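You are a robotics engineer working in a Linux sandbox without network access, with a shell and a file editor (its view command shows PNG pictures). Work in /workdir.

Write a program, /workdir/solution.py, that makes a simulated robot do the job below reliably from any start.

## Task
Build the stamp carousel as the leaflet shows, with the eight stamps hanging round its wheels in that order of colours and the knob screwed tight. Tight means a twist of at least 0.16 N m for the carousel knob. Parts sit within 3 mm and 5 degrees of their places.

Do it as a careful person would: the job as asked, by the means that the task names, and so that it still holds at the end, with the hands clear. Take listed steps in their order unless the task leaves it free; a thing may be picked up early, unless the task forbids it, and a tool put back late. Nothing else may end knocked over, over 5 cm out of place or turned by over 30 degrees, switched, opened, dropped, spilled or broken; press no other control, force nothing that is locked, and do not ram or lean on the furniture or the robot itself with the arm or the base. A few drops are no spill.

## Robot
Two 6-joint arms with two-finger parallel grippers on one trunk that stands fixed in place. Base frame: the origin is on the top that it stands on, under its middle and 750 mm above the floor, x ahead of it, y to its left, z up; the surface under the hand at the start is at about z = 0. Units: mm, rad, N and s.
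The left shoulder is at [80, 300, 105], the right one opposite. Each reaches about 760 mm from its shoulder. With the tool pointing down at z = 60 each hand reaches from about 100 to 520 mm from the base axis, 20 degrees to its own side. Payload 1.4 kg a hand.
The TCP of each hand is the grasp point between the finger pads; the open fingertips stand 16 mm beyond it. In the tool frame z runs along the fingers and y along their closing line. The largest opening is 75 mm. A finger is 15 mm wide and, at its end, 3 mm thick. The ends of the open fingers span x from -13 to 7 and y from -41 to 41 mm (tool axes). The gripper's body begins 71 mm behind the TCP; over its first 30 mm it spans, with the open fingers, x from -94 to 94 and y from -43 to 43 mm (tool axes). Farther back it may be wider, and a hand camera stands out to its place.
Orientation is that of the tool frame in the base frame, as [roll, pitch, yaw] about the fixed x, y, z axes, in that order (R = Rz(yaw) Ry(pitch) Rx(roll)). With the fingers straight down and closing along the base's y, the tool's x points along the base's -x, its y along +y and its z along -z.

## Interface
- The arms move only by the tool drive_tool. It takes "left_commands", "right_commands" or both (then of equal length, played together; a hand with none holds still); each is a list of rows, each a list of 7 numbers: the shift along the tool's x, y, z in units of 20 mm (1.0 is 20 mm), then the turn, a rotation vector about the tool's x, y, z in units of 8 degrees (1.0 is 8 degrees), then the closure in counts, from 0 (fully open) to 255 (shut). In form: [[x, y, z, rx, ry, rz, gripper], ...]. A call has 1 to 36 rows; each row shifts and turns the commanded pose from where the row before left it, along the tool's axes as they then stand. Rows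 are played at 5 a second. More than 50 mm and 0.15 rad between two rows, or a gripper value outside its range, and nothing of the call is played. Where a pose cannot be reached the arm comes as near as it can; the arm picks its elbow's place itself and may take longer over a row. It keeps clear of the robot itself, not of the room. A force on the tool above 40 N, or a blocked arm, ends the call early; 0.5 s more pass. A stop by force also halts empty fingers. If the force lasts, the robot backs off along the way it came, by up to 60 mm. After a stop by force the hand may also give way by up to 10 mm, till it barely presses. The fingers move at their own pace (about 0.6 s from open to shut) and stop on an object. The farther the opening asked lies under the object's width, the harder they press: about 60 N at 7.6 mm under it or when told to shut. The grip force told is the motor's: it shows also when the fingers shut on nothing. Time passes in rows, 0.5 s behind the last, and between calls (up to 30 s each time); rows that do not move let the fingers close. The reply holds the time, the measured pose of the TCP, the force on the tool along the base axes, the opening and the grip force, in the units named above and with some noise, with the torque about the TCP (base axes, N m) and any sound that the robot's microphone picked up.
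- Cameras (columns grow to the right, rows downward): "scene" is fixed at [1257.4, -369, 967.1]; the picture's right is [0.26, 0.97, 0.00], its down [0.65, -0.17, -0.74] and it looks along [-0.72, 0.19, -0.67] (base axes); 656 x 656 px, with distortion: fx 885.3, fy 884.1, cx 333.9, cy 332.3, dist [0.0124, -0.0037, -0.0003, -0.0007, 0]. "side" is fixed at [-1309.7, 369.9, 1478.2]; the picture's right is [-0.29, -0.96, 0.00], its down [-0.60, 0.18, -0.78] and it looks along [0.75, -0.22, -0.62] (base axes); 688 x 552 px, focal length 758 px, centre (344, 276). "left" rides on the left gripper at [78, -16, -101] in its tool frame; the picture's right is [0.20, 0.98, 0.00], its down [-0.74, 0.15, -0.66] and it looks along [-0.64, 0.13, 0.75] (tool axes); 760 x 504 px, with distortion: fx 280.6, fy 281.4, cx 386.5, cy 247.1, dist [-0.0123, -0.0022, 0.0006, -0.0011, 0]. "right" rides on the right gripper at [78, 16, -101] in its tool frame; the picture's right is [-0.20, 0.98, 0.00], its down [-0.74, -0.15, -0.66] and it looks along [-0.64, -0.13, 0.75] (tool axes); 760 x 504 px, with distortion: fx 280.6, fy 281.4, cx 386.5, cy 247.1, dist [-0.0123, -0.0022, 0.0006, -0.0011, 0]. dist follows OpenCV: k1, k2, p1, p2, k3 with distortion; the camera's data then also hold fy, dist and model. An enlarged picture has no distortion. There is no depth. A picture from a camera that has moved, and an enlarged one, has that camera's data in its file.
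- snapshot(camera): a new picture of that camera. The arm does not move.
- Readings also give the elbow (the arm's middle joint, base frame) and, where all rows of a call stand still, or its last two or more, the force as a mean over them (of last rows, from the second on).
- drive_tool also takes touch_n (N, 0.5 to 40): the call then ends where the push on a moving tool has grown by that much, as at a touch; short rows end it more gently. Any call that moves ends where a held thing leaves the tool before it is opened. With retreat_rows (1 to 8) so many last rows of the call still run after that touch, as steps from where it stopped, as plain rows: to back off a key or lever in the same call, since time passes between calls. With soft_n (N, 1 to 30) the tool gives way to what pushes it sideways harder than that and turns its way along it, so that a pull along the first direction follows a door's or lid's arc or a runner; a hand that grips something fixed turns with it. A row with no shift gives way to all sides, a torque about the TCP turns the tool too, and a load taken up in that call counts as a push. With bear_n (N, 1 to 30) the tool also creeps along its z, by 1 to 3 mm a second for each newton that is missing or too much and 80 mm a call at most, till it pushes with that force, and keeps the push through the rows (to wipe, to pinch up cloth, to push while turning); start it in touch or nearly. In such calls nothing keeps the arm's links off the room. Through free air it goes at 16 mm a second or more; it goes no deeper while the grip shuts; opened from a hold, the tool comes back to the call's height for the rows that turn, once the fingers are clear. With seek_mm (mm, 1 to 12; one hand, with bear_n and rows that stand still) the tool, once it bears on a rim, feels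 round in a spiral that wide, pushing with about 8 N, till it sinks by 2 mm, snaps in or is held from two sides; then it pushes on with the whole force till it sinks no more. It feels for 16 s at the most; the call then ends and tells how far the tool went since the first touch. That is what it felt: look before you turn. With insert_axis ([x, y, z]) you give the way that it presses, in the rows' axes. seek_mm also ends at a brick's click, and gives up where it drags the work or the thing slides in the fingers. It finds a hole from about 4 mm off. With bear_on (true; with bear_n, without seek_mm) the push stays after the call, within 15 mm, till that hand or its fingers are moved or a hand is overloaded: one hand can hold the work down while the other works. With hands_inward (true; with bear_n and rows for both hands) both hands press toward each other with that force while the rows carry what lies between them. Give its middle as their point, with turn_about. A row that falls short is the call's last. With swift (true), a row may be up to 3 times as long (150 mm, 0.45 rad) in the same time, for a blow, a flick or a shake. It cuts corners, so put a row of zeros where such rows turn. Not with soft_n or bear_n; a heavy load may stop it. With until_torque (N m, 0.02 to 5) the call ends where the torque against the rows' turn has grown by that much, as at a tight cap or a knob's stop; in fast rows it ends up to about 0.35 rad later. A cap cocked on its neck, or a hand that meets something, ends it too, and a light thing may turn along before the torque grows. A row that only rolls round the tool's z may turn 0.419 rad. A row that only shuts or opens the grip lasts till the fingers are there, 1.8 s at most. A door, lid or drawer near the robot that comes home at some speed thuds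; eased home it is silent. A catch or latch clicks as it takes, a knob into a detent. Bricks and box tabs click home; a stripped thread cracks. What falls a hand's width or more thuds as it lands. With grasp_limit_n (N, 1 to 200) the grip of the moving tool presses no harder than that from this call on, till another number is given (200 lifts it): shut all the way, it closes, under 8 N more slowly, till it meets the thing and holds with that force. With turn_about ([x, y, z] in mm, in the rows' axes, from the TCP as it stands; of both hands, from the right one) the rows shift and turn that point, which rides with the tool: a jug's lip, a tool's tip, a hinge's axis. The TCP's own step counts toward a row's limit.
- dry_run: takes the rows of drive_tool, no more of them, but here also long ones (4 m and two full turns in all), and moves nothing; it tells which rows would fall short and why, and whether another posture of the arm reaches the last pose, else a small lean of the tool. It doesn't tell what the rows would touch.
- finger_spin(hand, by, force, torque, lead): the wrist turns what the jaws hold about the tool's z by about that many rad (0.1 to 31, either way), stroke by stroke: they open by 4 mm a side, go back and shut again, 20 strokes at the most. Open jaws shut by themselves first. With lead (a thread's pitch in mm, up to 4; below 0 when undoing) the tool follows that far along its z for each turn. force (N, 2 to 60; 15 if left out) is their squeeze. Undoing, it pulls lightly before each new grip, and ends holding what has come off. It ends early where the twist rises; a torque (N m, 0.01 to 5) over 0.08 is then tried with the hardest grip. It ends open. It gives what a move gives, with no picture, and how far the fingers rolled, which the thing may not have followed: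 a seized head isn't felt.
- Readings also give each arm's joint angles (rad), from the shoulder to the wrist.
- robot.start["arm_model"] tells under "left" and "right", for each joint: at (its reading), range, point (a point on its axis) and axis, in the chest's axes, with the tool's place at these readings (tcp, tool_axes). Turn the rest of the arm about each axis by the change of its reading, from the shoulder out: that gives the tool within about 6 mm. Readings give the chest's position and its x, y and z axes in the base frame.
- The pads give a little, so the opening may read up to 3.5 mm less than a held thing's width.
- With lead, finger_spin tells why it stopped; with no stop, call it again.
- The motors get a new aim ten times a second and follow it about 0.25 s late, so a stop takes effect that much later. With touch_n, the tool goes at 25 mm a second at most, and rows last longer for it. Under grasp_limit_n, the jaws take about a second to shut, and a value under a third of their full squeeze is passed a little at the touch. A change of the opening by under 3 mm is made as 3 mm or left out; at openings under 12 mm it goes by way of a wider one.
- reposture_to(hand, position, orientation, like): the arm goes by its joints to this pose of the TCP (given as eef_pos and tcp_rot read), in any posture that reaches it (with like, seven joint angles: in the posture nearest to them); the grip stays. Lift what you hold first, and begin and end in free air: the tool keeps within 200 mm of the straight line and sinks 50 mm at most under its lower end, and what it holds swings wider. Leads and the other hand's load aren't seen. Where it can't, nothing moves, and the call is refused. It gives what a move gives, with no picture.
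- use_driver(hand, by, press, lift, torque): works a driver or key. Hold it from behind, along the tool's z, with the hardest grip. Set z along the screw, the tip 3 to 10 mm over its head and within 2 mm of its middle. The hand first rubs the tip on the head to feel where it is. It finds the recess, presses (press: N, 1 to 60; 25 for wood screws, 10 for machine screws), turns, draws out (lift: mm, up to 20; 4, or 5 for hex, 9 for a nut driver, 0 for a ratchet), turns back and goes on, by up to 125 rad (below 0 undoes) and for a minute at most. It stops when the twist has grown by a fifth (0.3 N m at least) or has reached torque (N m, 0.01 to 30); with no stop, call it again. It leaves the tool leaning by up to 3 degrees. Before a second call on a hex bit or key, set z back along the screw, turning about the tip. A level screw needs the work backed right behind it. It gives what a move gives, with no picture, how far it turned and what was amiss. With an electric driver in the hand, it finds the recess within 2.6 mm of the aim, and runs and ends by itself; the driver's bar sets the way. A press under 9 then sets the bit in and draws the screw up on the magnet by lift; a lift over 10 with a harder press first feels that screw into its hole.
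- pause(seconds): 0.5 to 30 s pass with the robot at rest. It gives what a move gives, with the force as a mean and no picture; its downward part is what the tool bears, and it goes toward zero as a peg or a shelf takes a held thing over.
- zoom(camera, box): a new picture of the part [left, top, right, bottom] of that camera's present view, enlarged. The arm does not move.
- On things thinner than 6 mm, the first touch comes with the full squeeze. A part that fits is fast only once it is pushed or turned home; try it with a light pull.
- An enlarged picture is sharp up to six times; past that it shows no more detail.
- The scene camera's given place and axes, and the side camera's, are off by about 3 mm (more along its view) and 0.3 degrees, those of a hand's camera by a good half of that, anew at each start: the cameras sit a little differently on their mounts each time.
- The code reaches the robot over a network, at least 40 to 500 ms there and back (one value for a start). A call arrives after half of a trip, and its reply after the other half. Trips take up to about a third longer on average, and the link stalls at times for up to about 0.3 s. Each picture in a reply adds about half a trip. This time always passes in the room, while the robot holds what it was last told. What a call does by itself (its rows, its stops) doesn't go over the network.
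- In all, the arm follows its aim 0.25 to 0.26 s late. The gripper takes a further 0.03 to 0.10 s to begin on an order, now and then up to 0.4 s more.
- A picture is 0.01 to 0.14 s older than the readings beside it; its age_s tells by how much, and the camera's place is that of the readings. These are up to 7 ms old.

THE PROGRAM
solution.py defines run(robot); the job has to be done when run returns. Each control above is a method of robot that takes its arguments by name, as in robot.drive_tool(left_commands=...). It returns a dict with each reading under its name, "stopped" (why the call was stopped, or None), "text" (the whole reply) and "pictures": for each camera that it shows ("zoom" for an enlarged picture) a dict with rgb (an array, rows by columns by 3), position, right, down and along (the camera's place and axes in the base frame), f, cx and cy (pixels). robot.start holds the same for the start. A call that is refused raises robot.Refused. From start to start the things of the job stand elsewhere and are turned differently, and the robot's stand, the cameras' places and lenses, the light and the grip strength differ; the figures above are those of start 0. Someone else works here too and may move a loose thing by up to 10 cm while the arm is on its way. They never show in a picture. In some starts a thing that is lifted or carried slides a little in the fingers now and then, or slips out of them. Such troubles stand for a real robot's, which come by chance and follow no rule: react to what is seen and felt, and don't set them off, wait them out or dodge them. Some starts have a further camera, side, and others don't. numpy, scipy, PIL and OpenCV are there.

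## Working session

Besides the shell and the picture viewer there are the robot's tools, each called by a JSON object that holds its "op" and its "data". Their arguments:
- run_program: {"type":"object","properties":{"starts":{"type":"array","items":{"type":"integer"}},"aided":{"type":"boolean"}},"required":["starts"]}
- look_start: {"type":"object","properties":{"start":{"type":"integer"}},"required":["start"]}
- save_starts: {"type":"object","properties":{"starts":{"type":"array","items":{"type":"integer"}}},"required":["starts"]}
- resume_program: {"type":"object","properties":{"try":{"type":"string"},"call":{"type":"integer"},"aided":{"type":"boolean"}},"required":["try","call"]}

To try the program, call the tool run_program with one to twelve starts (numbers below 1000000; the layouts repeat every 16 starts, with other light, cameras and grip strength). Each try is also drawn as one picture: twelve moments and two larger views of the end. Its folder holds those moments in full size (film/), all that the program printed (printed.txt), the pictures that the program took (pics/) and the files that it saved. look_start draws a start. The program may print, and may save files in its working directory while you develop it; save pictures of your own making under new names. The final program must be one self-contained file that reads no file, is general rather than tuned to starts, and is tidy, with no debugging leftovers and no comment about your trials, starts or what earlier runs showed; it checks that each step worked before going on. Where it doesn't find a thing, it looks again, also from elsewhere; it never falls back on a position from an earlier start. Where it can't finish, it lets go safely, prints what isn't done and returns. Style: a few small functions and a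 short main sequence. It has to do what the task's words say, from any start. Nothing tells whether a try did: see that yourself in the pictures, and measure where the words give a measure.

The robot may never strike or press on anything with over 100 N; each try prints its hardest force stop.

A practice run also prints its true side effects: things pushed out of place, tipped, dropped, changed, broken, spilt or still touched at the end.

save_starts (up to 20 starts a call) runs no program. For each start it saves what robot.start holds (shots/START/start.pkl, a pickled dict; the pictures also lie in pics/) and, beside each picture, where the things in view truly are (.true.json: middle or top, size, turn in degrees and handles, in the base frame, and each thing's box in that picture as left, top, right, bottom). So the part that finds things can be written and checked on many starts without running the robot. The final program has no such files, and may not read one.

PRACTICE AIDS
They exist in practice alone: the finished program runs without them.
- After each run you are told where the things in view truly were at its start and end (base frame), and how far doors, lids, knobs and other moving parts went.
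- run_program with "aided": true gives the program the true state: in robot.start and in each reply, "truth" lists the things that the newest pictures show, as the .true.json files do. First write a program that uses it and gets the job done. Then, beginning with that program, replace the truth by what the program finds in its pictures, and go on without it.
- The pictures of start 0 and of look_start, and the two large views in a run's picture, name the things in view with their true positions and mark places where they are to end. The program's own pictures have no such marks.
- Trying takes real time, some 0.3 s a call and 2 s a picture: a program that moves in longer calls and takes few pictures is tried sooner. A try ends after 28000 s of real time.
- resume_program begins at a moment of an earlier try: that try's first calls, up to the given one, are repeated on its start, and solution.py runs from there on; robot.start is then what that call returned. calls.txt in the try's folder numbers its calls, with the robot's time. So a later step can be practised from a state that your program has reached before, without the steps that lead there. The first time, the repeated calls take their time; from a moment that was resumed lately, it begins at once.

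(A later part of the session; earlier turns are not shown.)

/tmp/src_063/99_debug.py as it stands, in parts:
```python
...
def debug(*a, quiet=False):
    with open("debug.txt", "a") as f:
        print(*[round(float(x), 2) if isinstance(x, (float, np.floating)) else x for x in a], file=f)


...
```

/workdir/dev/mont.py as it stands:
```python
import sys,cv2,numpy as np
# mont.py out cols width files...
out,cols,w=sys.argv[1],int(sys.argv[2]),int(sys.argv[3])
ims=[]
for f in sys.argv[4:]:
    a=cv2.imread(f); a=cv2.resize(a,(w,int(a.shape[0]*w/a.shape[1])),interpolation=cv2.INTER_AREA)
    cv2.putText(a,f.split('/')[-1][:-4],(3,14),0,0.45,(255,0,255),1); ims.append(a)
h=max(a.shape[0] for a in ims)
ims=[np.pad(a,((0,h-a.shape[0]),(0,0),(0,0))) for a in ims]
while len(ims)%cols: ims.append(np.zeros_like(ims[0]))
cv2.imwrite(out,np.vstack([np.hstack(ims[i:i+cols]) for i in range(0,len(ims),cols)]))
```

{"op": "run_program", "data": {"starts": [8000,8001,8002,8003,8005,8006,8009,8012], "aided": true}}

```text
start 8000: the program ran to its end; ended at 349 s after 198 calls; force stops 0; side effects: none; picture: runs/064_start8000/film.png
truly, at the start (base frame, mm): carousel foot middle [353.0, -38.0, 91.0], turned -147.0 degrees; spacer tube middle [177.0, -24.0, 36.0], turned -154.0 degrees; large stamp wheel middle [253.0, 201.0, 19.0], turned -135.0 degrees; urgent stamp middle [462.0, -249.0, 43.0], turned -43.0 degrees; shipped stamp middle [136.0, 45.0, 43.0], turned 147.0 degrees; checked stamp middle [466.0, -341.0, 43.0], turned -43.0 degrees; draft stamp middle [178.0, 85.0, 43.0], turned 43.0 degrees; void stamp middle [51.0, -68.0, 14.0], turned -56.0 degrees; spacer tube middle [636.0, -227.0, 36.0], turned 31.0 degrees; small stamp wheel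 middle [571.0, -123.0, 19.0], turned 132.0 degrees; filed stamp middle [141.0, -47.0, 43.0], turned -38.0 degrees; received stamp middle [418.0, -297.0, 43.0], turned -43.0 degrees; export stamp middle [510.0, -293.0, 43.0], turned -43.0 degrees; carousel knob middle [620.0, -268.0, 20.0], turned 60.0 degrees; tape roll middle [403.0, 382.0, 24.0], turned -135.0 degrees; right stamp board middle [541.0, -260.0, 12.0], turned -43.0 degrees
truly, at the end (base frame, mm): carousel foot middle [353.0, -38.0, 91.0], turned -147.0 degrees; spacer tube middle [177.0, -24.0, 36.0], turned -154.0 degrees; large stamp wheel middle [353.0, -39.0, 84.0], turned 173.0 degrees; urgent stamp middle [462.0, -249.0, 43.0], turned -43.0 degrees; shipped stamp middle [136.0, 45.0, 43.0], turned 147.0 degrees; checked stamp middle [466.0, -341.0, 43.0], turned -43.0 degrees; draft stamp middle [178.0, 85.0, 43.0], turned 43.0 degrees; void stamp middle [51.0, -68.0, 14.0], turned -56.0 degrees; spacer tube middle [353.0, -38.0, 46.0], turned 56.0 degrees; small stamp wheel middle [571.0, -123.0, 19.0], turned 132.0 degrees; filed stamp middle [141.0, -47.0, 43.0], turned -38.0 degrees; received stamp middle [418.0, -297.0, 43.0], turned -43.0 degrees; export stamp middle [510.0, -293.0, 43.0], turned -43.0 degrees; carousel knob middle [620.0, -268.0, 20.0], turned 60.0 degrees; left stamp board middle [205.0, 99.0, 12.0], turned -45.0 degrees; tape roll middle [403.0, 382.0, 24.0], turned -135.0 degrees
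k 10 d [-63.  -4.   0.]
foot [291.2 -41.9   0. ] calls 65 [array([-0.1,  0.3, -0.6, -2.5, -1. , -1. ]), array([ 0.1,  0.5, -0. , -1. , -1.7, -1.8])]
found 13 0.8636713735558408
FAKE SHIFT 1 [25. 23.  0.] from [291. -42.   0.]
Trouble: the carousel is not where it was
FAKE SHIFT 2 [-42.  62.   0.] from [356. -39.  -0.]
Trouble: the carousel is not where it was
enough; foot [353.  -39.2   0. ]

start 8001: the program ran to its end; ended at 415 s after 228 calls; force stops 0; side effects: none; picture: runs/064_start8001/film.png
truly, at the start (base frame, mm): carousel foot middle [324.0, -73.0, 91.0], turned -48.0 degrees; spacer tube middle [106.0, 92.0, 36.0], turned -45.0 degrees; large stamp wheel middle [253.0, 147.0, 19.0], turned -45.0 degrees; urgent stamp middle [440.0, -272.0, 43.0], turned -34.0 degrees; shipped stamp middle [62.0, 126.0, 35.0], turned -119.0 degrees; checked stamp middle [458.0, -362.0, 43.0], turned -34.0 degrees; draft stamp middle [107.0, 1.0, 43.0], turned -103.0 degrees; void stamp middle [103.0, -105.0, 14.0], turned 134.0 degrees; spacer tube middle [626.0, -272.0, 36.0], turned -65.0 degrees; small stamp wheel middle [536.0, -199.0, 19.0], turned -34.0 degrees; filed stamp middle [191.0, 59.0, 43.0], turned -89.0 degrees; received stamp middle [404.0, -326.0, 43.0], turned -34.0 degrees; export stamp middle [494.0, -308.0, 43.0], turned -34.0 degrees; carousel knob middle [665.0, -227.0, 20.0], turned 142.0 degrees; tape roll middle [403.0, 382.0, 24.0], turned -135.0 degrees; right stamp board middle [519.0, -270.0, 12.0], turned -34.0 degrees
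truly, at the end (base frame, mm): carousel foot middle [324.0, -73.0, 91.0], turned -48.0 degrees; spacer tube middle [324.0, -73.0, 46.0], turned -104.0 degrees; large stamp wheel middle [251.0, 149.0, 19.0], turned -54.0 degrees; urgent stamp middle [440.0, -272.0, 43.0], turned -34.0 degrees; shipped stamp middle [62.0, 126.0, 35.0], turned -119.0 degrees; checked stamp middle [458.0, -362.0, 43.0], turned -34.0 degrees; draft stamp middle [106.0, 0.0, 43.0], turned -103.0 degrees; void stamp middle [103.0, -105.0, 14.0], turned 134.0 degrees; spacer tube middle [626.0, -272.0, 36.0], turned -65.0 degrees; small stamp wheel middle [536.0, -199.0, 19.0], turned -34.0 degrees; filed stamp middle [190.0, 59.0, 43.0], turned -89.0 degrees; received stamp middle [404.0, -326.0, 43.0], turned -34.0 degrees; export stamp middle [494.0, -308.0, 43.0], turned -34.0 degrees; carousel knob middle [665.0, -227.0, 20.0], turned 142.0 degrees; left stamp board middle [204.0, 98.0, 12.0], turned -45.0 degrees; tape roll middle [403.0, 382.0, 24.0], turned -135.0 degrees
k 10 d [-17. -36.   0.]
foot [315.8 -97.7   0. ] calls 65 [array([ 0. , -1.3, -0.7,  2.4,  0.1, -0. ]), array([ 0.1,  3.5,  0. , -2.6,  0.6, -3.6])]
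found 13 0.8215319374503047
FAKE SHIFT 1 [-96.   6.   0.] from [316. -98.   0.]
Trouble: the carousel is not where it was
FAKE SHIFT 2 [-47. -32.   0.] from [333. -61.   0.]
Trouble: the carousel is not where it was
Trouble: the carousel is not where it was
Trouble: the carousel is not where it was
Trouble: the carousel is not where it was
Trouble: the carousel is not where it was
Not done (the carousel is not where it was). Not fitted: tube, large wheel, small wheel, black, blue, green, orange, purple, red, white, yellow, knob. The knob may not be tight.

start 8002: the program ran to its end; ended at 531 s after 326 calls; force stops 0; side effects: none; picture: runs/064_start8002/film.png
truly, at the start (base frame, mm): carousel foot middle [371.0, -48.0, 91.0], turned -47.0 degrees; spacer tube middle [82.0, 131.0, 28.0], turned 122.0 degrees; large stamp wheel middle [313.0, 123.0, 19.0], turned 135.0 degrees; urgent stamp middle [443.0, -225.0, 43.0], turned -41.0 degrees; shipped stamp middle [173.0, -25.0, 43.0], turned -45.0 degrees; checked stamp middle [450.0, -316.0, 43.0], turned -41.0 degrees; draft stamp middle [173.0, 67.0, 43.0], turned -45.0 degrees; void stamp middle [109.0, 68.0, 43.0], turned -62.0 degrees; spacer tube middle [645.0, -92.0, 8.0], turned -39.0 degrees; small stamp wheel middle [547.0, -164.0, 19.0], turned -41.0 degrees; filed stamp middle [214.0, 6.0, 43.0], turned -112.0 degrees; received stamp middle [400.0, -274.0, 43.0], turned -41.0 degrees; export stamp middle [492.0, -267.0, 43.0], turned -41.0 degrees; carousel knob middle [704.0, -240.0, 12.0], turned -129.0 degrees; tape roll middle [403.0, 382.0, 24.0], turned -135.0 degrees; right stamp board middle [521.0, -233.0, 12.0], turned -41.0 degrees
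truly, at the end (base frame, mm): carousel foot middle [371.0, -48.0, 91.0], turned -47.0 degrees; spacer tube middle [370.0, -48.0, 46.0], turned 56.0 degrees; large stamp wheel middle [370.0, -48.0, 84.0], turned 92.0 degrees; urgent stamp middle [443.0, -225.0, 43.0], turned -41.0 degrees; shipped stamp middle [173.0, -25.0, 43.0], turned -45.0 degrees; checked stamp middle [450.0, -316.0, 43.0], turned -41.0 degrees; draft stamp middle [173.0, 67.0, 43.0], turned -45.0 degrees; void stamp middle [109.0, 68.0, 43.0], turned -62.0 degrees; spacer tube middle [645.0, -92.0, 8.0], turned -39.0 degrees; small stamp wheel middle [547.0, -164.0, 19.0], turned -41.0 degrees; filed stamp middle [214.0, 6.0, 43.0], turned -112.0 degrees; received stamp middle [400.0, -274.0, 43.0], turned -41.0 degrees; export stamp middle [492.0, -267.0, 43.0], turned -41.0 degrees; carousel knob middle [704.0, -240.0, 12.0], turned -129.0 degrees; left stamp board middle [205.0, 99.0, 12.0], turned -45.0 degrees; tape roll middle [403.0, 382.0, 24.0], turned -135.0 degrees
k 10 d [ 11. -28.   0.]
foot [371.9 -47.7   0. ] calls 190 [array([ 0.1,  1. , -0. ,  1.2, -0.2, -0.7]), array([-0.1,  0.4, -0.1,  0.8,  0.6, -3. ])]
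found 13 0.8352530120481928
FAKE SHIFT 1 [-30.  76.   0.] from [372. -48.   0.]
Trouble: the carousel is not where it was
FAKE SHIFT 2 [ 1. 38.  0.] from [374. -48.  -0.]
Trouble: the carousel is not where it was
enough; foot [372.1 -48.9   0. ]

start 8003: the program ran to its end; ended at 468 s after 277 calls; force stops 0; side effects: none; picture: runs/064_start8003/film.png
truly, at the start (base frame, mm): carousel foot middle [339.0, -49.0, 91.0], turned -143.0 degrees; spacer tube middle [141.0, 8.0, 36.0], turned 114.0 degrees; large stamp wheel middle [253.0, 147.0, 19.0], turned -45.0 degrees; urgent stamp middle [455.0, -228.0, 43.0], turned -44.0 degrees; shipped stamp middle [173.0, -25.0, 43.0], turned -45.0 degrees; checked stamp middle [456.0, -320.0, 43.0], turned -44.0 degrees; draft stamp middle [62.0, 145.0, 35.0], turned -60.0 degrees; void stamp middle [163.0, 89.0, 43.0], turned 83.0 degrees; spacer tube middle [527.0, -340.0, 36.0], turned -44.0 degrees; small stamp wheel middle [599.0, -131.0, 19.0], turned 41.0 degrees; filed stamp middle [219.0, 21.0, 43.0], turned -45.0 degrees; received stamp middle [409.0, -274.0, 43.0], turned -44.0 degrees; export stamp middle [655.0, -234.0, 43.0], turned -9.0 degrees; carousel knob middle [595.0, -280.0, 20.0], turned -44.0 degrees; tape roll middle [403.0, 382.0, 24.0], turned -135.0 degrees; right stamp board middle [533.0, -241.0, 12.0], turned -44.0 degrees
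truly, at the end (base frame, mm): carousel foot middle [339.0, -49.0, 91.0], turned -143.0 degrees; spacer tube middle [141.0, 8.0, 36.0], turned 114.0 degrees; large stamp wheel middle [339.0, -49.0, 84.0], turned -74.0 degrees; urgent stamp middle [454.0, -228.0, 43.0], turned -44.0 degrees; shipped stamp middle [173.0, -25.0, 43.0], turned -45.0 degrees; checked stamp middle [456.0, -320.0, 43.0], turned -44.0 degrees; draft stamp middle [62.0, 145.0, 35.0], turned -60.0 degrees; void stamp middle [163.0, 89.0, 43.0], turned 83.0 degrees; spacer tube middle [339.0, -49.0, 46.0], turned -4.0 degrees; small stamp wheel middle [599.0, -131.0, 19.0], turned 41.0 degrees; filed stamp middle [219.0, 21.0, 43.0], turned -45.0 degrees; received stamp middle [409.0, -274.0, 43.0], turned -44.0 degrees; export stamp middle [655.0, -234.0, 43.0], turned -9.0 degrees; carousel knob middle [595.0, -280.0, 20.0], turned -44.0 degrees; left stamp board middle [205.0, 99.0, 12.0], turned -45.0 degrees; tape roll middle [403.0, 382.0, 24.0], turned -135.0 degrees
k 7 d [ 60. -66.   0.]
foot [339.1 -49.2   0. ] calls 130 [array([ 0.2,  0.8, -0. ,  2.6,  0.6,  0.2]), array([ 0. ,  0.2, -0.4, -3.3, -0. ,  4. ])]
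found 13 0.835
FAKE SHIFT 1 [-47.  47.   0.] from [339. -49.   0.]
Trouble: the carousel is not where it was
FAKE SHIFT 2 [86. 15.  0.] from [340. -49.  -0.]
Trouble: the carousel is not where it was
enough; foot [339.1 -47.5  -0. ]

start 8005: the program ran to its end; ended at 413 s after 240 calls; force stops 0; side effects: none; picture: runs/064_start8005/film.png
truly, at the start (base frame, mm): carousel foot middle [376.0, -35.0, 91.0], turned -135.0 degrees; spacer tube middle [201.0, 75.0, 36.0], turned -89.0 degrees; large stamp wheel middle [238.0, 172.0, 19.0], turned -36.0 degrees; urgent stamp middle [432.0, -222.0, 43.0], turned -45.0 degrees; shipped stamp middle [187.0, -11.0, 43.0], turned -36.0 degrees; checked stamp middle [641.0, -203.0, 43.0], turned 127.0 degrees; draft stamp middle [225.0, 24.0, 43.0], turned 12.0 degrees; void stamp middle [151.0, 80.0, 43.0], turned 59.0 degrees; spacer tube middle [504.0, -334.0, 36.0], turned -45.0 degrees; small stamp wheel middle [540.0, -169.0, 19.0], turned -45.0 degrees; filed stamp middle [97.0, -83.0, 14.0], turned -31.0 degrees; received stamp middle [387.0, -268.0, 43.0], turned -45.0 degrees; export stamp middle [712.0, -249.0, 35.0], turned -50.0 degrees; carousel knob middle [572.0, -275.0, 20.0], turned -45.0 degrees; tape roll middle [403.0, 382.0, 24.0], turned -135.0 degrees; right stamp board middle [510.0, -235.0, 12.0], turned -45.0 degrees
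truly, at the end (base frame, mm): carousel foot middle [376.0, -35.0, 91.0], turned -135.0 degrees; spacer tube middle [201.0, 75.0, 36.0], turned -89.0 degrees; large stamp wheel middle [376.0, -35.0, 84.0], turned -77.0 degrees; urgent stamp middle [432.0, -222.0, 43.0], turned -45.0 degrees; shipped stamp middle [187.0, -11.0, 43.0], turned -36.0 degrees; checked stamp middle [641.0, -203.0, 43.0], turned 127.0 degrees; draft stamp middle [225.0, 24.0, 43.0], turned 12.0 degrees; void stamp middle [151.0, 80.0, 43.0], turned 59.0 degrees; spacer tube middle [375.0, -35.0, 46.0], turned -13.0 degrees; small stamp wheel middle [540.0, -169.0, 19.0], turned -45.0 degrees; filed stamp middle [97.0, -83.0, 14.0], turned -31.0 degrees; received stamp middle [387.0, -268.0, 43.0], turned -45.0 degrees; export stamp middle [712.0, -249.0, 35.0], turned -50.0 degrees; carousel knob middle [572.0, -275.0, 20.0], turned -45.0 degrees; left stamp board middle [198.0, 117.0, 12.0], turned -36.0 degrees; tape roll middle [403.0, 382.0, 24.0], turned -135.0 degrees
k 3 d [-52.  -5.   0.]
foot [375.7 -36.2   0. ] calls 130 [array([ 0. ,  0.6, -0.2,  1.7, -0.1,  2.3]), array([-0. ,  0.3, -0.3, -1.1, -0.6, -3.4])]
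found 13 0.8173160173160172
FAKE SHIFT 1 [-24. -59.   0.] from [376. -36.   0.]
Trouble: the carousel is not where it was
FAKE SHIFT 2 [ 69. -45.   0.] from [377. -37.   0.]
Trouble: the part's place is out of reach
enough; foot [375.8 -34.3   0. ]

start 8006: the program ran to its end; ended at 412 s after 251 calls; force stops 0; side effects: none; picture: runs/064_start8006/film.png
truly, at the start (base frame, mm): carousel foot middle [351.0, -51.0, 91.0], turned -57.0 degrees; spacer tube middle [112.0, 69.0, 36.0], turned -108.0 degrees; large stamp wheel middle [235.0, 173.0, 19.0], turned -37.0 degrees; urgent stamp middle [440.0, -224.0, 43.0], turned -49.0 degrees; shipped stamp middle [89.0, 116.0, 43.0], turned -91.0 degrees; checked stamp middle [434.0, -316.0, 43.0], turned -49.0 degrees; draft stamp middle [173.0, 67.0, 43.0], turned -45.0 degrees; void stamp middle [154.0, -4.0, 43.0], turned 127.0 degrees; spacer tube middle [502.0, -342.0, 36.0], turned -49.0 degrees; small stamp wheel middle [615.0, -166.0, 19.0], turned -140.0 degrees; filed stamp middle [219.0, 21.0, 43.0], turned -45.0 degrees; received stamp middle [391.0, -266.0, 43.0], turned -49.0 degrees; export stamp middle [483.0, -273.0, 43.0], turned -49.0 degrees; carousel knob middle [666.0, -312.0, 12.0], turned -117.0 degrees; right stamp board middle [517.0, -244.0, 12.0], turned -49.0 degrees; tape roll middle [403.0, 382.0, 24.0], turned -135.0 degrees
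truly, at the end (base frame, mm): carousel foot middle [351.0, -51.0, 91.0], turned -57.0 degrees; spacer tube middle [351.0, -51.0, 46.0], turned -86.0 degrees; large stamp wheel middle [351.0, -51.0, 84.0], turned -74.0 degrees; urgent stamp middle [440.0, -224.0, 43.0], turned -49.0 degrees; shipped stamp middle [89.0, 116.0, 43.0], turned -90.0 degrees; checked stamp middle [434.0, -316.0, 43.0], turned -49.0 degrees; draft stamp middle [173.0, 67.0, 43.0], turned -45.0 degrees; void stamp middle [154.0, -4.0, 43.0], turned 127.0 degrees; spacer tube middle [502.0, -342.0, 36.0], turned -49.0 degrees; small stamp wheel middle [615.0, -166.0, 19.0], turned -140.0 degrees; filed stamp middle [219.0, 21.0, 43.0], turned -45.0 degrees; received stamp middle [391.0, -266.0, 43.0], turned -49.0 degrees; export stamp middle [483.0, -273.0, 43.0], turned -49.0 degrees; carousel knob middle [666.0, -312.0, 12.0], turned -117.0 degrees; left stamp board middle [205.0, 99.0, 12.0], turned -45.0 degrees; tape roll middle [403.0, 382.0, 24.0], turned -135.0 degrees
k 2 d [-25.  14.   0.]
foot [352.6 -49.7   0. ] calls 128 [array([-0. ,  0.1, -0. , -2.8, -0. , -2.4]), array([-0.1,  0.3, -0.5,  2.3,  0.3,  2.2])]
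found 13 0.8321044546850999
FAKE SHIFT 1 [-26.  92.   0.] from [353. -50.   0.]
Trouble: the carousel is not where it was
FAKE SHIFT 2 [-19. -56.   0.] from [352. -51.   0.]
Trouble: the carousel is not where it was
enough; foot [353.2 -47.2   0. ]

start 8009: the program ran to its end; ended at 408 s after 264 calls; force stops 0; side effects: none; picture: runs/064_start8009/film.png
truly, at the start (base frame, mm): carousel foot middle [324.0, 116.0, 91.0], turned -80.0 degrees; spacer tube middle [202.0, 434.0, 28.0], turned 103.0 degrees; large stamp wheel middle [393.0, 308.0, 19.0], turned -93.0 degrees; urgent stamp middle [273.0, -106.0, 43.0], turned -86.0 degrees; shipped stamp middle [151.0, 260.0, 35.0], turned 127.0 degrees; checked stamp middle [213.0, -175.0, 43.0], turned -86.0 degrees; draft stamp middle [279.0, 314.0, 43.0], turned -93.0 degrees; void stamp middle [204.0, 338.0, 43.0], turned 137.0 degrees; spacer tube middle [252.0, -237.0, 36.0], turned -86.0 degrees; small stamp wheel middle [440.0, -204.0, 19.0], turned -5.0 degrees; filed stamp middle [236.0, 249.0, 43.0], turned 29.0 degrees; received stamp middle [463.0, -92.0, 43.0], turned 41.0 degrees; export stamp middle [366.0, -115.0, 43.0], turned 85.0 degrees; carousel knob middle [342.0, -239.0, 20.0], turned -86.0 degrees; left stamp board middle [324.0, 312.0, 12.0], turned -93.0 degrees; ballpoint pen middle [271.0, -320.0, 4.0], turned -172.0 degrees
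truly, at the end (base frame, mm): carousel foot middle [324.0, 116.0, 91.0], turned -80.0 degrees; spacer tube middle [202.0, 434.0, 28.0], turned 103.0 degrees; large stamp wheel middle [393.0, 309.0, 19.0], turned -106.0 degrees; urgent stamp middle [273.0, -105.0, 43.0], turned -86.0 degrees; shipped stamp middle [151.0, 260.0, 35.0], turned 127.0 degrees; checked stamp middle [212.0, -174.0, 43.0], turned -86.0 degrees; draft stamp middle [279.0, 314.0, 43.0], turned -93.0 degrees; void stamp middle [204.0, 338.0, 43.0], turned 137.0 degrees; spacer tube middle [324.0, 116.0, 46.0], turned -79.0 degrees; small stamp wheel middle [440.0, -203.0, 19.0], turned -5.0 degrees; filed stamp middle [236.0, 249.0, 43.0], turned 29.0 degrees; received stamp middle [463.0, -92.0, 43.0], turned 41.0 degrees; export stamp middle [366.0, -114.0, 43.0], turned 84.0 degrees; carousel knob middle [342.0, -238.0, 20.0], turned -86.0 degrees; left stamp board middle [324.0, 312.0, 12.0], turned -93.0 degrees; right stamp board middle [322.0, -167.0, 12.0], turned -86.0 degrees
k 3 d [ -4. -89.   0.]
foot [323.3 110.4   0. ] calls 124 [array([-0.1,  0.5, -0.2,  0.5, -1. ,  0.2]), array([ 0. ,  0.1, -0.1,  3.3,  1. , -0.7])]
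found 13 0.868831168831169
FAKE SHIFT 1 [  9. -73.   0.] from [323. 110.   0.]
Trouble: the carousel is not where it was
FAKE SHIFT 2 [65. 53.  0.] from [325. 109.   0.]
Trouble: the carousel is not where it was
Trouble: the carousel is not where it was
Trouble: the carousel is not where it was
Trouble: the carousel is not where it was
Trouble: the carousel is not where it was
Not done (the carousel is not where it was). Not fitted: tube, large wheel, small wheel, black, blue, green, orange, purple, red, white, yellow, knob. The knob may not be tight.

start 8012: the program ran to its end; ended at 864 s after 475 calls; force stops 0; side effects: none; picture: runs/064_start8012/film.png
truly, at the start (base frame, mm): carousel foot middle [335.0, 8.0, 91.0], turned -80.0 degrees; spacer tube middle [200.0, 269.0, 36.0], turned -151.0 degrees; large stamp wheel middle [397.0, 184.0, 19.0], turned -98.0 degrees; urgent stamp middle [259.0, -163.0, 43.0], turned -90.0 degrees; shipped stamp middle [205.0, 160.0, 43.0], turned -90.0 degrees; checked stamp middle [450.0, -393.0, 14.0], turned -10.0 degrees; draft stamp middle [254.0, 247.0, 43.0], turned -155.0 degrees; void stamp middle [205.0, 225.0, 43.0], turned -90.0 degrees; spacer tube middle [228.0, -292.0, 36.0], turned -90.0 degrees; small stamp wheel middle [403.0, -214.0, 19.0], turned 8.0 degrees; filed stamp middle [270.0, 160.0, 43.0], turned -90.0 degrees; received stamp middle [194.0, -162.0, 43.0], turned -90.0 degrees; export stamp middle [258.0, -228.0, 43.0], turned -90.0 degrees; carousel knob middle [386.0, -380.0, 12.0], turned 32.0 degrees; left stamp board middle [315.0, 225.0, 12.0], turned -90.0 degrees; right stamp board middle [303.0, -228.0, 12.0], turned -90.0 degrees
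truly, at the end (base frame, mm): carousel foot middle [335.0, 8.0, 91.0], turned -80.0 degrees; spacer tube middle [335.0, 8.0, 46.0], turned 144.0 degrees; large stamp wheel middle [336.0, 9.0, 84.0], turned -107.0 degrees; urgent stamp middle [258.0, -163.0, 43.0], turned -91.0 degrees; shipped stamp middle [205.0, 160.0, 43.0], turned -90.0 degrees; checked stamp middle [450.0, -393.0, 14.0], turned -10.0 degrees; draft stamp middle [254.0, 247.0, 43.0], turned -155.0 degrees; void stamp middle [205.0, 225.0, 43.0], turned -90.0 degrees; spacer tube middle [297.0, -48.0, 17.0], turned 8.0 degrees; small stamp wheel middle [403.0, -215.0, 19.0], turned 8.0 degrees; filed stamp middle [270.0, 160.0, 43.0], turned -90.0 degrees; received stamp middle [193.0, -162.0, 43.0], turned -91.0 degrees; export stamp middle [258.0, -228.0, 43.0], turned -91.0 degrees; carousel knob middle [386.0, -380.0, 12.0], turned 32.0 degrees; right stamp board middle [303.0, -228.0, 12.0], turned -91.0 degrees; left stamp board middle [315.0, 225.0, 12.0], turned -90.0 degrees
k 6 d [ 4. 56.  0.]
foot [334.3  11.6   0. ] calls 185 [array([-0.1,  0.3, -0.3, -6.1, -1.3, -0.2]), array([-0.3,  1.1,  0.1,  2.2, -0.9, -0.3])]
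found 13 0.8010454042081949
FAKE SHIFT 1 [-51. -19.   0.] from [334.  12.   0.]
Trouble: the carousel is not where it was
Trouble: the carousel is not where it was
FAKE SHIFT 2 [ 2. 32.  0.] from [338.  12.  -0.]
Trouble: the carousel is not where it was
enough; foot [335.9   9.9   0. ]
```

```bash
cd /workdir && for s in 8009 8012 8001; do echo == $s; grep -n -E "FAKE|TROUBLE|carousel \[|^carousel|AGAIN|^measure|stayed|SOUND|stopped|CHECK|=== state|^plan|gripped" runs/064_start$s/debug.txt | cut -c1-210 | tail -48; done
```

```text
== 8009
40:stayed 0.9 [[-11.24  90.52   8.86]
90:stayed 0.92 [[-1.09  0.46  0.42]
118:=== state 01 call 124 time 226.6 222.6 real 274
119:plan tube 14.58 left (45, 18) 40.0 280.0 False
132:gripped left 16.0 18 21.0 off [ 3.68 -0.15 -1.77]
136:FAKE SHIFT 1 [  8.6  -73.11   0.  ] from [323.27 110.43   0.  ]
138:AGAIN 0.12
139:measure left [0.14 0.   0.99 0.  ] [  0.3 -10.7   9.1  -0.1   0.   -0. ] [-0.2  0.   0.  -0.1 -0.2 -0. ] [0. 0. 0. 0. 0. 0.]
141:TROUBLE the carousel is not where it was 153
142:=== state trouble0 call 153 time 298.0 291.8 real 367
145:carousel [-12  72   0] 1.57
146:measure left [0.91 0.9  0.99 0.86] [ 3.2  1.1 -1.2  0.4  0.8  0. ] [-0.1 -0.  -0.  -0.1 -0.2 -0. ] [-0.2  0.8 -5.3  0.1 -0.5 -0.2]
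152:measure left [0.94 0.9  0.97 0.62] [ 2.3  0.3  2.3 -0.1  0.4  0. ] [-0.  -0.1 -0.  -0.  -0.1 -0. ] [ 0.4  2.3 -9.2 -0.1  0.4  0. ]
156:measure left [0.77 0.89 0.97 0.69] [-0.2 -0.1 -0.8  0.  -0.  -0. ] [ 0.1 -0.1 -0.   0.1  0.2  0. ] [-1.4 -0.8 -8.4  0.5 -0.  -0. ]
160:measure left [0.92 0.87 0.98 0.76] [-0.4 -0.8 -0.2 -0.   0.   0. ] [ 0. -0.  0.  0.  0. -0.] [-0.9  0.1 -8.3  0.6 -0.1 -0. ]
163:measure left [0.82 0.91 0.   0.  ] [ 1.  -0.1 -0.2  0.1  0.1 -0. ] [-2.3  0.6 -7.1  0.3 -0.  -0. ]
165:   CHECK tube 0.0 1.0 [-0.24  0.05 -0.24] [-0.29  0.17  0.  ]
167:=== state 02 call 185 time 326.5 306.2 real 408
168:plan large wheel 14.42 left (17, 24) 25.0 350.0 False
180:gripped left 22.0 24 21.1 off [-1.29  0.96  0.29]
182:FAKE SHIFT 2 [64.91 52.89  0.  ] from [325.16 109.49   0.  ]
184:AGAIN 0.0
185:measure left [0.23 0.   0.86 0.  ] [-0.1  0.   0.1  0.1 -0.   0.1] [ 0.4 18.5  1.2  1.7  0.  -0. ] [0. 0. 0. 0. 0. 0.]
187:TROUBLE the carousel is not where it was 211
188:=== state trouble1 call 211 time 361.6 306.2 real 462
191:carousel [-72 -56   0] 0.87
192:AGAIN 0.0
193:measure left [0.   0.91 0.86 0.65] [-0.1  0.   0.1 -0.  -0.1  0. ] [ 3.9  4.9 -2.1  0.5  1.2 -0. ] [ 3.3  2.  -5.9 -0.8 -0.3 -0.1]
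195:TROUBLE the carousel is not where it was 220
196:=== state trouble2 call 220 time 364.7 366.9 real 475
199:carousel [0 0 0] 0.88
200:AGAIN 0.0
201:measure left [0.   0.87 0.87 0.68] [-0.1  0.   0.1 -0.  -0.1  0.1] [ 1.6  2.6 -1.4  1.   0.9 -0. ] [ 2.7  0.8 -5.5 -0.7 -0.4 -0.1]
203:TROUBLE the carousel is not where it was 229
204:=== state trouble3 call 229 time 369.7 371.9 real 486
207:carousel [0 0 0] 0.89
208:AGAIN 0.0
209:measure left [0.   0.91 0.89 0.71] [-0.1  0.   0.1 -0.  -0.   0.1] [ 3.5  2.8 -1.   1.1  0.8 -0. ] [ 1.1  1.1 -5.5 -0.6 -0.4  0.1]
211:TROUBLE the carousel is not where it was 238
212:=== state trouble4 call 238 time 374.8 377.0 real 499
215:carousel [0 0 0] 0.9
216:AGAIN 0.0
217:measure left [0.   0.88 0.9  0.66] [-0.1  0.   0.1 -0.  -0.1  0.1] [ 1.3  2.7 -1.7  1.1  0.9 -0. ] [ 4.1  0.8 -4.8 -0.7 -0.5 -0. ]
219:TROUBLE the carousel is not where it was 247
220:=== state trouble5 call 247 time 380.1 382.3 real 512
== 8012
187:FAKE SHIFT 1 [-50.53 -18.82   0.  ] from [334.27  11.62   0.  ]
189:AGAIN 0.32
190:measure right [0.54 0.   0.98 0.  ] [24.8  0.1 12.   1.4 -0.8 -0. ] [ 0.4  0.3 -0.1 -0.3  0.4 -0.1] [0. 0. 0. 0. 0. 0.]
194:measure right [0.5  0.   0.98 0.  ] [ 3.8 -3.1  0.4 -0.1 -0.2 -0. ] [ 0.  0.  0. -0.  0. -0.] [0. 0. 0. 0. 0. 0.]
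198:measure right [0.5  0.   0.98 0.  ] [ 1.5 -0.   0.6  0.  -0.1 -0. ] [ 0.  0. -0. -0.  0. -0.] [0. 0. 0. 0. 0. 0.]
202:measure right [0.75 0.   0.97 0.  ] [ 4.8  3.4  4.3  0.6 -0.3  0. ] [ 0. -0.  0.  0.  0. -0.] [0. 0. 0. 0. 0. 0.]
206:measure right [0.84 0.   0.98 0.  ] [1.  0.6 0.4 0.2 0.1 0. ] [-0.  0. -0. -0.  0.  0.] [0. 0. 0. 0. 0. 0.]
210:measure right [0.82 0.   0.97 0.  ] [ 0.4  0.2 -0.   0.1  0.1  0. ] [ 0.  0. -0.  0. -0. -0.] [0. 0. 0. 0. 0. 0.]
213:SOUND 241 heard: thud
214:measure right [0.56 0.   0.   0.  ] [-0.   0.  -0.  -0.2  0.4  0. ] [0. 0. 0. 0. 0. 0.]
216:   CHECK tube 0.19 0.03 [0.07 0.27 0.32] [-0.34  0.07  0.  ]
218:measure right [0.45 0.   0.   0.  ] [-0.2 -0.4 -1.4  0.1 -0.1 -0. ] [0. 0. 0. 0. 0. 0.]
220:TROUBLE the carousel is not where it was 249
221:=== state trouble0 call 249 time 328.0 461.9 real 528
224:carousel [-4 -4  0] 0.5
225:measure right [0.54 0.   0.   0.  ] [-0.6 -0.2 -8.   0.1 -0.   0. ] [0. 0. 0. 0. 0. 0.]
229:measure right [0.54 0.43 0.   0.  ] [ 7.   9.7  4.7  0.7  0.4 -0. ] [ 5.1 14.8 -4.   0.   0.3  0. ]
231:TROUBLE the carousel is not where it was 261
232:=== state trouble1 call 261 time 471.3 472.5 real 540
235:carousel [12 24  0] 1.27
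236:measure left [0.61 0.67 0.   0.  ] [ 2.7 -0.7 -3.5  0.7 -0.4 -0. ] [ 3.4 -2.2  0.3 -0.5  1.5  0. ]
240:measure right [0.67 0.67 0.   0.  ] [ 2.3 -1.7 -3.4  0.3  0.9  0. ] [ 1.5  2.6 -3.2  1.  -0.7 -0. ]
242:   CHECK tube 0.19 0.07 [0.59 0.23 1.66] [ 0.11 -0.53 -0.01]
302:plan tube 28.68 right (45, 18) 40.0 90.0 False
316:gripped right 16.5 18 23.0 off [-5.29  0.47 -4.01]
321:measure right [0.96 0.83 0.92 0.84] [ 2.  -4.   1.5  0.3 -0.6 -0. ] [ 0.8  0.6 -1.1  0.9 -1.  -0. ] [-5.6  0.7 -4.9  0.6 -0.3 -0. ]
325:measure right [0.92 0.85 0.9  0.91] [-0.6  0.2 -0.1 -0.1  0.1  0. ] [-0.3 -0.2 -0.   0.2 -0.2  0. ] [-4.1 -0.  -6.5  0.6 -0.7 -0. ]
329:measure right [0.89 0.9  0.9  0.89] [-0.3  0.1  0.6  0.   0.   0. ] [ 0.1  0.2 -0.  -0.2  0.1  0.1] [-3.7  0.3 -7.   0.6 -0.7 -0. ]
332:measure right [0.88 0.86 0.   0.  ] [ 0.6  0.1 -0.7  0.1 -0.1 -0. ] [-3.6  2.5 -5.6  0.6 -0.3 -0. ]
334:   CHECK tube 0.88 0.99 [-0.16  0.43 -0.85] [0.6  0.97 0.  ]
336:=== state 02 call 406 time 748.2 775.2 real 890
337:plan large wheel 15.62 right (17, 24) 40.0 30.0 False
350:gripped right 22.2 24 25.7 off [1.07 0.6  0.35]
352:FAKE SHIFT 2 [ 2.42 31.96  0.  ] from [337.61  11.55  -0.  ]
354:AGAIN 0.26
355:measure right [0.3  0.   0.92 0.  ] [-0.1 -0.   0.1  0.   0.1 -0.1] [ 14.3 -22.8   2.5  -0.4  -0.4   0. ] [0. 0. 0. 0. 0. 0.]
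357:TROUBLE the carousel is not where it was 434
358:=== state trouble2 call 434 time 748.2 819.3 real 944
361:carousel [ -8 -24   0] 1.28
362:measure left [0.88 0.   0.   0.  ] [ 1.7 -4.8 -6.3  1.   0.3  0. ] [0. 0. 0. 0. 0. 0.]
368:measure right [0.85 0.84 0.88 0.88] [ 0.2  0.2 -0.1  0.1 -0.1 -0. ] [ 2.5 -4.3  1.3  0.2  0.6  0. ] [-2.4  2.1 -7.1  0.8 -0.3 -0.9]
372:measure right [0.87 0.86 0.9  0.88] [-0.  0. -0. -0.  0. -0.] [ 0.8 -1.2  0.1  0.1  0.  -0. ] [-3.4  3.1 -7.6  0.8 -0.3 -0.9]
376:measure right [0.92 0.83 0.89 0.87] [-0.  -0.1  0.1  0.  -0.  -0.1] [-0.1  0.1 -0.2  0.   0.1 -0. ] [-3.5  2.9 -7.4  0.8 -0.3 -0.9]
380:measure right [0.95 0.85 0.87 0.84] [ 0.1  0.1 -0.1 -0.   0.   0. ] [ 0.4 -0.1  1.2  0.  -0.  -0. ] [-4.   3.  -8.6  0.8 -0.2 -0.8]
383:SOUND 469 heard: thud
384:measure right [0.96 0.86 0.   0.  ] [-0.29] [-0.3  0.1 -1.  -0.   0.1 -0. ] [-4.7  5.9 -7.5  1.  -0.4 -1.1]
386:   CHECK large wheel 0.97 0.92 [-0.03 -0.04  0.08] [-0.01  0.04  0.  ]
388:=== state 03 call 475 time 828.1 864.2 real 1003
== 8001
45:stayed 0.93 [[-1.73  1.24 -1.33]
74:=== state 01 call 65 time 90.7 138.5 real 175
75:plan tube 14.11 right (45, 18) 35.0 80.0 False
85:plan tube 12.72 right (45, 18) 35.0 90.0 False
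99:gripped right 17.1 18 25.7 off [0.88 1.05 0.15]
103:FAKE SHIFT 1 [-95.98   6.31   0.  ] from [315.8  -97.75   0.  ]
105:AGAIN 0.23
106:measure right [0.21 0.   0.98 0.  ] [-6.6  7.6  0.   0.1  0.1 -0. ] [-0.   0.  -0.   0.  -0.1  0. ] [0. 0. 0. 0. 0. 0.]
108:TROUBLE the carousel is not where it was 108
109:=== state trouble0 call 108 time 240.7 248.2 real 293
112:carousel [112  40   0] 1.07
113:measure right [0.79 0.84 0.99 0.62] [ 1.3 -5.9 -0.2  0.3 -0.3 -0. ] [-0.1  0.  -0.   0.1 -0.2  0. ] [ -0.9   1.3 -13.4   0.7  -0.6   0.6]
119:measure right [0.92 0.92 0.99 0.85] [-1.2 -5.4 -6.5  0.7 -0.2  0. ] [-0.  -0.1 -0.   0.2 -0.2 -0. ] [  1.4   0.8 -11.    1.3   0.1  -0. ]
123:measure right [0.92 0.83 0.99 0.81] [-0.5 -0.3 -0.2 -0.1 -0.1 -0. ] [-0. -0. -0.  0.  0. -0.] [ -0.7   4.1 -11.2   0.5  -0.5  -0. ]
127:measure right [0.97 0.85 0.98 0.83] [-1.1 -0.7 -0.5 -0.2 -0.  -0. ] [-0.1 -0.   0.1 -0.2  0.4 -0. ] [  0.3   4.6 -10.8   0.6  -0.5  -0. ]
130:measure right [0.86 0.9  0.   0.  ] [ 2.3  2.5 -0.4  0.  -0.2 -0. ] [-2.2  4.6 -8.6  0.9 -0.   0. ]
132:   CHECK tube 0.0 0.99 [-0.24 -0.04  0.16] [0.75 0.66 0.  ]
134:=== state 02 call 142 time 257.0 288.5 real 354
135:plan large wheel 13.64 right (17, 24) 30.0 80.0 False
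149:gripped right 23.5 24 25.3 off [-0.9   0.68 -0.92]
153:FAKE SHIFT 2 [-47.33 -32.22   0.  ] from [332.97 -60.54   0.  ]
155:AGAIN 0.05
156:measure right [0.12 0.   0.87 0.  ] [-0.1 -0.  -0.  -0.2  0.  -0.1] [-2.   2.8  0.4  0.3  0.1 -0. ] [0. 0. 0. 0. 0. 0.]
158:TROUBLE the carousel is not where it was 175
159:=== state trouble1 call 175 time 342.4 350.6 real 434
162:carousel [28 60  0] 0.72
163:AGAIN 0.0
164:measure right [0.   0.72 0.85 0.18] [-0.1 -0.  -0.  -0.1 -0.  -0. ] [  7.2 -10.3 -10.    1.9   0.1  -0. ] [ 0.7 -4.5  3.3  0.6  0.4  0. ]
166:TROUBLE the carousel is not where it was 184
167:=== state trouble2 call 184 time 355.8 353.1 real 446
170:carousel [ 0 -4  0] 0.77
171:AGAIN 0.0
172:measure right [0.   0.63 0.85 0.22] [-0.1 -0.1  0.  -0.1 -0.  -0. ] [ 3.1  0.1 -5.   1.  -1.1 -0. ] [-1.9 -1.8  7.6  0.2  0.4 -0. ]
174:TROUBLE the carousel is not where it was 193
175:=== state trouble3 call 193 time 362.6 363.9 real 458
178:carousel [0 0 0] 0.77
179:AGAIN 0.0
180:measure right [0.   0.69 0.84 0.21] [-0.1 -0.1 -0.  -0.2 -0.  -0. ] [ 2.3 -2.3 -6.4  1.4 -1.2 -0. ] [ 0.1 -1.7  7.3 -0.   0.6  0.1]
182:TROUBLE the carousel is not where it was 202
183:=== state trouble4 call 202 time 370.7 371.9 real 471
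186:carousel [0 0 0] 0.77
187:AGAIN 0.0
188:measure right [0.   0.66 0.84 0.2 ] [-0.1 -0.1  0.  -0.2 -0.  -0. ] [ 4.1 -0.5 -6.   1.2 -1.1 -0. ] [-2.1 -2.6  7.4  0.1  0.4 -0. ]
190:TROUBLE the carousel is not where it was 211
191:=== state trouble5 call 211 time 378.8 380.1 real 484
```

```bash
cd /workdir && cat > dev/shares.py <<'EOF'
import re,glob,sys,numpy as np
rows=[]
for run in sys.argv[1:]:
  for f in sorted(glob.glob(f'runs/{run}_*/debug.txt')):
    st=0; again=False
    for i,l in enumerate(open(f)):
        if l.startswith('=== state'): st=l.split()[2]
        if l.startswith('AGAIN'): again=True; print(f,i,st,l.strip())
        if l.startswith('measure'):
            a=re.findall(r'\[([^\]]*)\]',l)
            s=[float(x) for x in a[0].split()]
            six=[[float(x) for x in b.split()] for b in a[1:] if len(b.split())==6]
            rows.append((f,i,st,s,six,again)); again=False
S=np.array([r[3] for r in rows]); print(len(S))
for k,n in enumerate(('own','second','load own','load second')):
    v=S[:,k]; v=v[v>0] if k>1 else v
    print(n,np.percentile(v,[0,0.2,1,2,5,25,50]).round(2))
for r in rows:
    if r[3][0]<0.55 or r[3][1]<0.5 or r[5]: print(r[0][5:19],r[1],r[2],r[3],r[5])
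EOF
python3 dev/shares.py 052 055 059 061 063 | cut -c1-150 | tail -120
```

```text
runs/055_start4005/debug.txt 203 02 AGAIN 0.17
runs/055_start4005/debug.txt 211 trouble1 AGAIN 0.28
runs/055_start4005/debug.txt 219 trouble2 AGAIN 0.28
runs/055_start4005/debug.txt 227 trouble3 AGAIN 0.34
runs/055_start4005/debug.txt 235 trouble4 AGAIN 0.3
runs/061_start6007/debug.txt 796 14 AGAIN 0.33
runs/061_start6010/debug.txt 67 01 AGAIN 0.01
runs/061_start6010/debug.txt 75 trouble0 AGAIN 0.28
runs/061_start6010/debug.txt 83 trouble1 AGAIN 0.29
runs/061_start6010/debug.txt 91 trouble2 AGAIN 0.28
runs/061_start6010/debug.txt 99 trouble3 AGAIN 0.3
2140
own [0.07 0.29 0.66 0.69 0.73 0.8  0.84]
second [0.   0.   0.71 0.72 0.74 0.8  0.83]
load own [0.17 0.38 0.52 0.65 0.7  0.81 0.87]
load second [0.02 0.18 0.31 0.38 0.5  0.69 0.77]
055_start4005/ 204 02 [0.25, 0.0, 0.0, 0.0] True
055_start4005/ 212 trouble1 [0.28, 0.0, 0.0, 0.0] True
055_start4005/ 220 trouble2 [0.29, 0.0, 0.0, 0.0] True
055_start4005/ 228 trouble3 [0.3, 0.0, 0.0, 0.0] True
055_start4005/ 236 trouble4 [0.33, 0.0, 0.0, 0.0] True
061_start6007/ 797 14 [0.79, 0.79, 0.0, 0.0] True
061_start6010/ 68 01 [0.07, 0.69, 0.96, 0.4] True
061_start6010/ 76 trouble0 [0.31, 0.0, 0.97, 0.0] True
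061_start6010/ 84 trouble1 [0.31, 0.0, 0.98, 0.0] True
061_start6010/ 92 trouble2 [0.39, 0.42, 0.97, 0.02] True
061_start6010/ 100 trouble3 [0.23, 0.0, 0.97, 0.0] True
```

```bash
cd /workdir && ls runs/064_start8012/dbg | grep -n measure | head -14; ls runs/064_start8009/dbg | tail -3
```

```text
48:048_measure.jpg
49:049_measure.jpg
50:050_measure.jpg
51:051_measure.jpg
52:052_measure.jpg
53:053_measure.jpg
54:054_measure.jpg
55:055_measure.jpg
56:056_measure.jpg
57:057_measure.jpg
58:058_measure.jpg
59:059_measure.jpg
60:060_measure.jpg
61:061_measure.jpg
063_measure.jpg
064_measure.jpg
065_measure.jpg
```

```bash
cd /workdir && cat >> dev/shares.py <<'EOF'
ok=[r for r in rows if not ('055_start4005' in r[0] or '061_start6010' in r[0])]
for k in (0,1):
    print('lowest',k,[(r[0][5:18],r[2],r[3][:2]) for r in sorted(ok,key=lambda r:r[3][k])[:8]])
EOF
python3 dev/shares.py 052 055 059 061 063 | tail -2 | cut -c1-900; ls runs | grep -E "^0(4|5)" | cut -c1-3 | uniq -c | tr '\n' ' '; python3 dev/mont.py /tmp/m.png 3 560 runs/064_start8012/dbg/048_measure.jpg runs/064_start8012/dbg/049_measure.jpg runs/064_start8012/dbg/056_measure.jpg runs/064_start8012/dbg/057_measure.jpg runs/064_start8009/dbg/064_measure.jpg runs/064_start8009/dbg/065_measure.jpg
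```

```text
lowest 0 [('052_start3015', '14', [0.58, 0.67]), ('052_start3015', '14', [0.59, 0.67]), ('052_start3023', '14', [0.59, 0.75]), ('052_start3015', '14', [0.62, 0.71]), ('052_start3023', '14', [0.62, 0.78]), ('052_start3023', '14', [0.64, 0.78]), ('052_start3023', '14', [0.66, 0.76]), ('052_start3023', '14', [0.66, 0.75])]
lowest 1 [('052_start3015', '14', [0.59, 0.67]), ('052_start3015', '14', [0.58, 0.67]), ('063_start7016', '14', [0.74, 0.69]), ('063_start7022', '05', [0.75, 0.69]), ('063_start7016', '14', [0.75, 0.7]), ('063_start7016', '14', [0.7, 0.7]), ('063_start7016', '14', [0.74, 0.7]), ('063_start7016', '14', [0.72, 0.7])]
      5 040       1 041       1 042       5 043       1 044       1 045       1 046       5 047       1 048       1 049       1 050       1 051       5 052       1 053       1 054       5 055       1 056       1 058       6 059 
```

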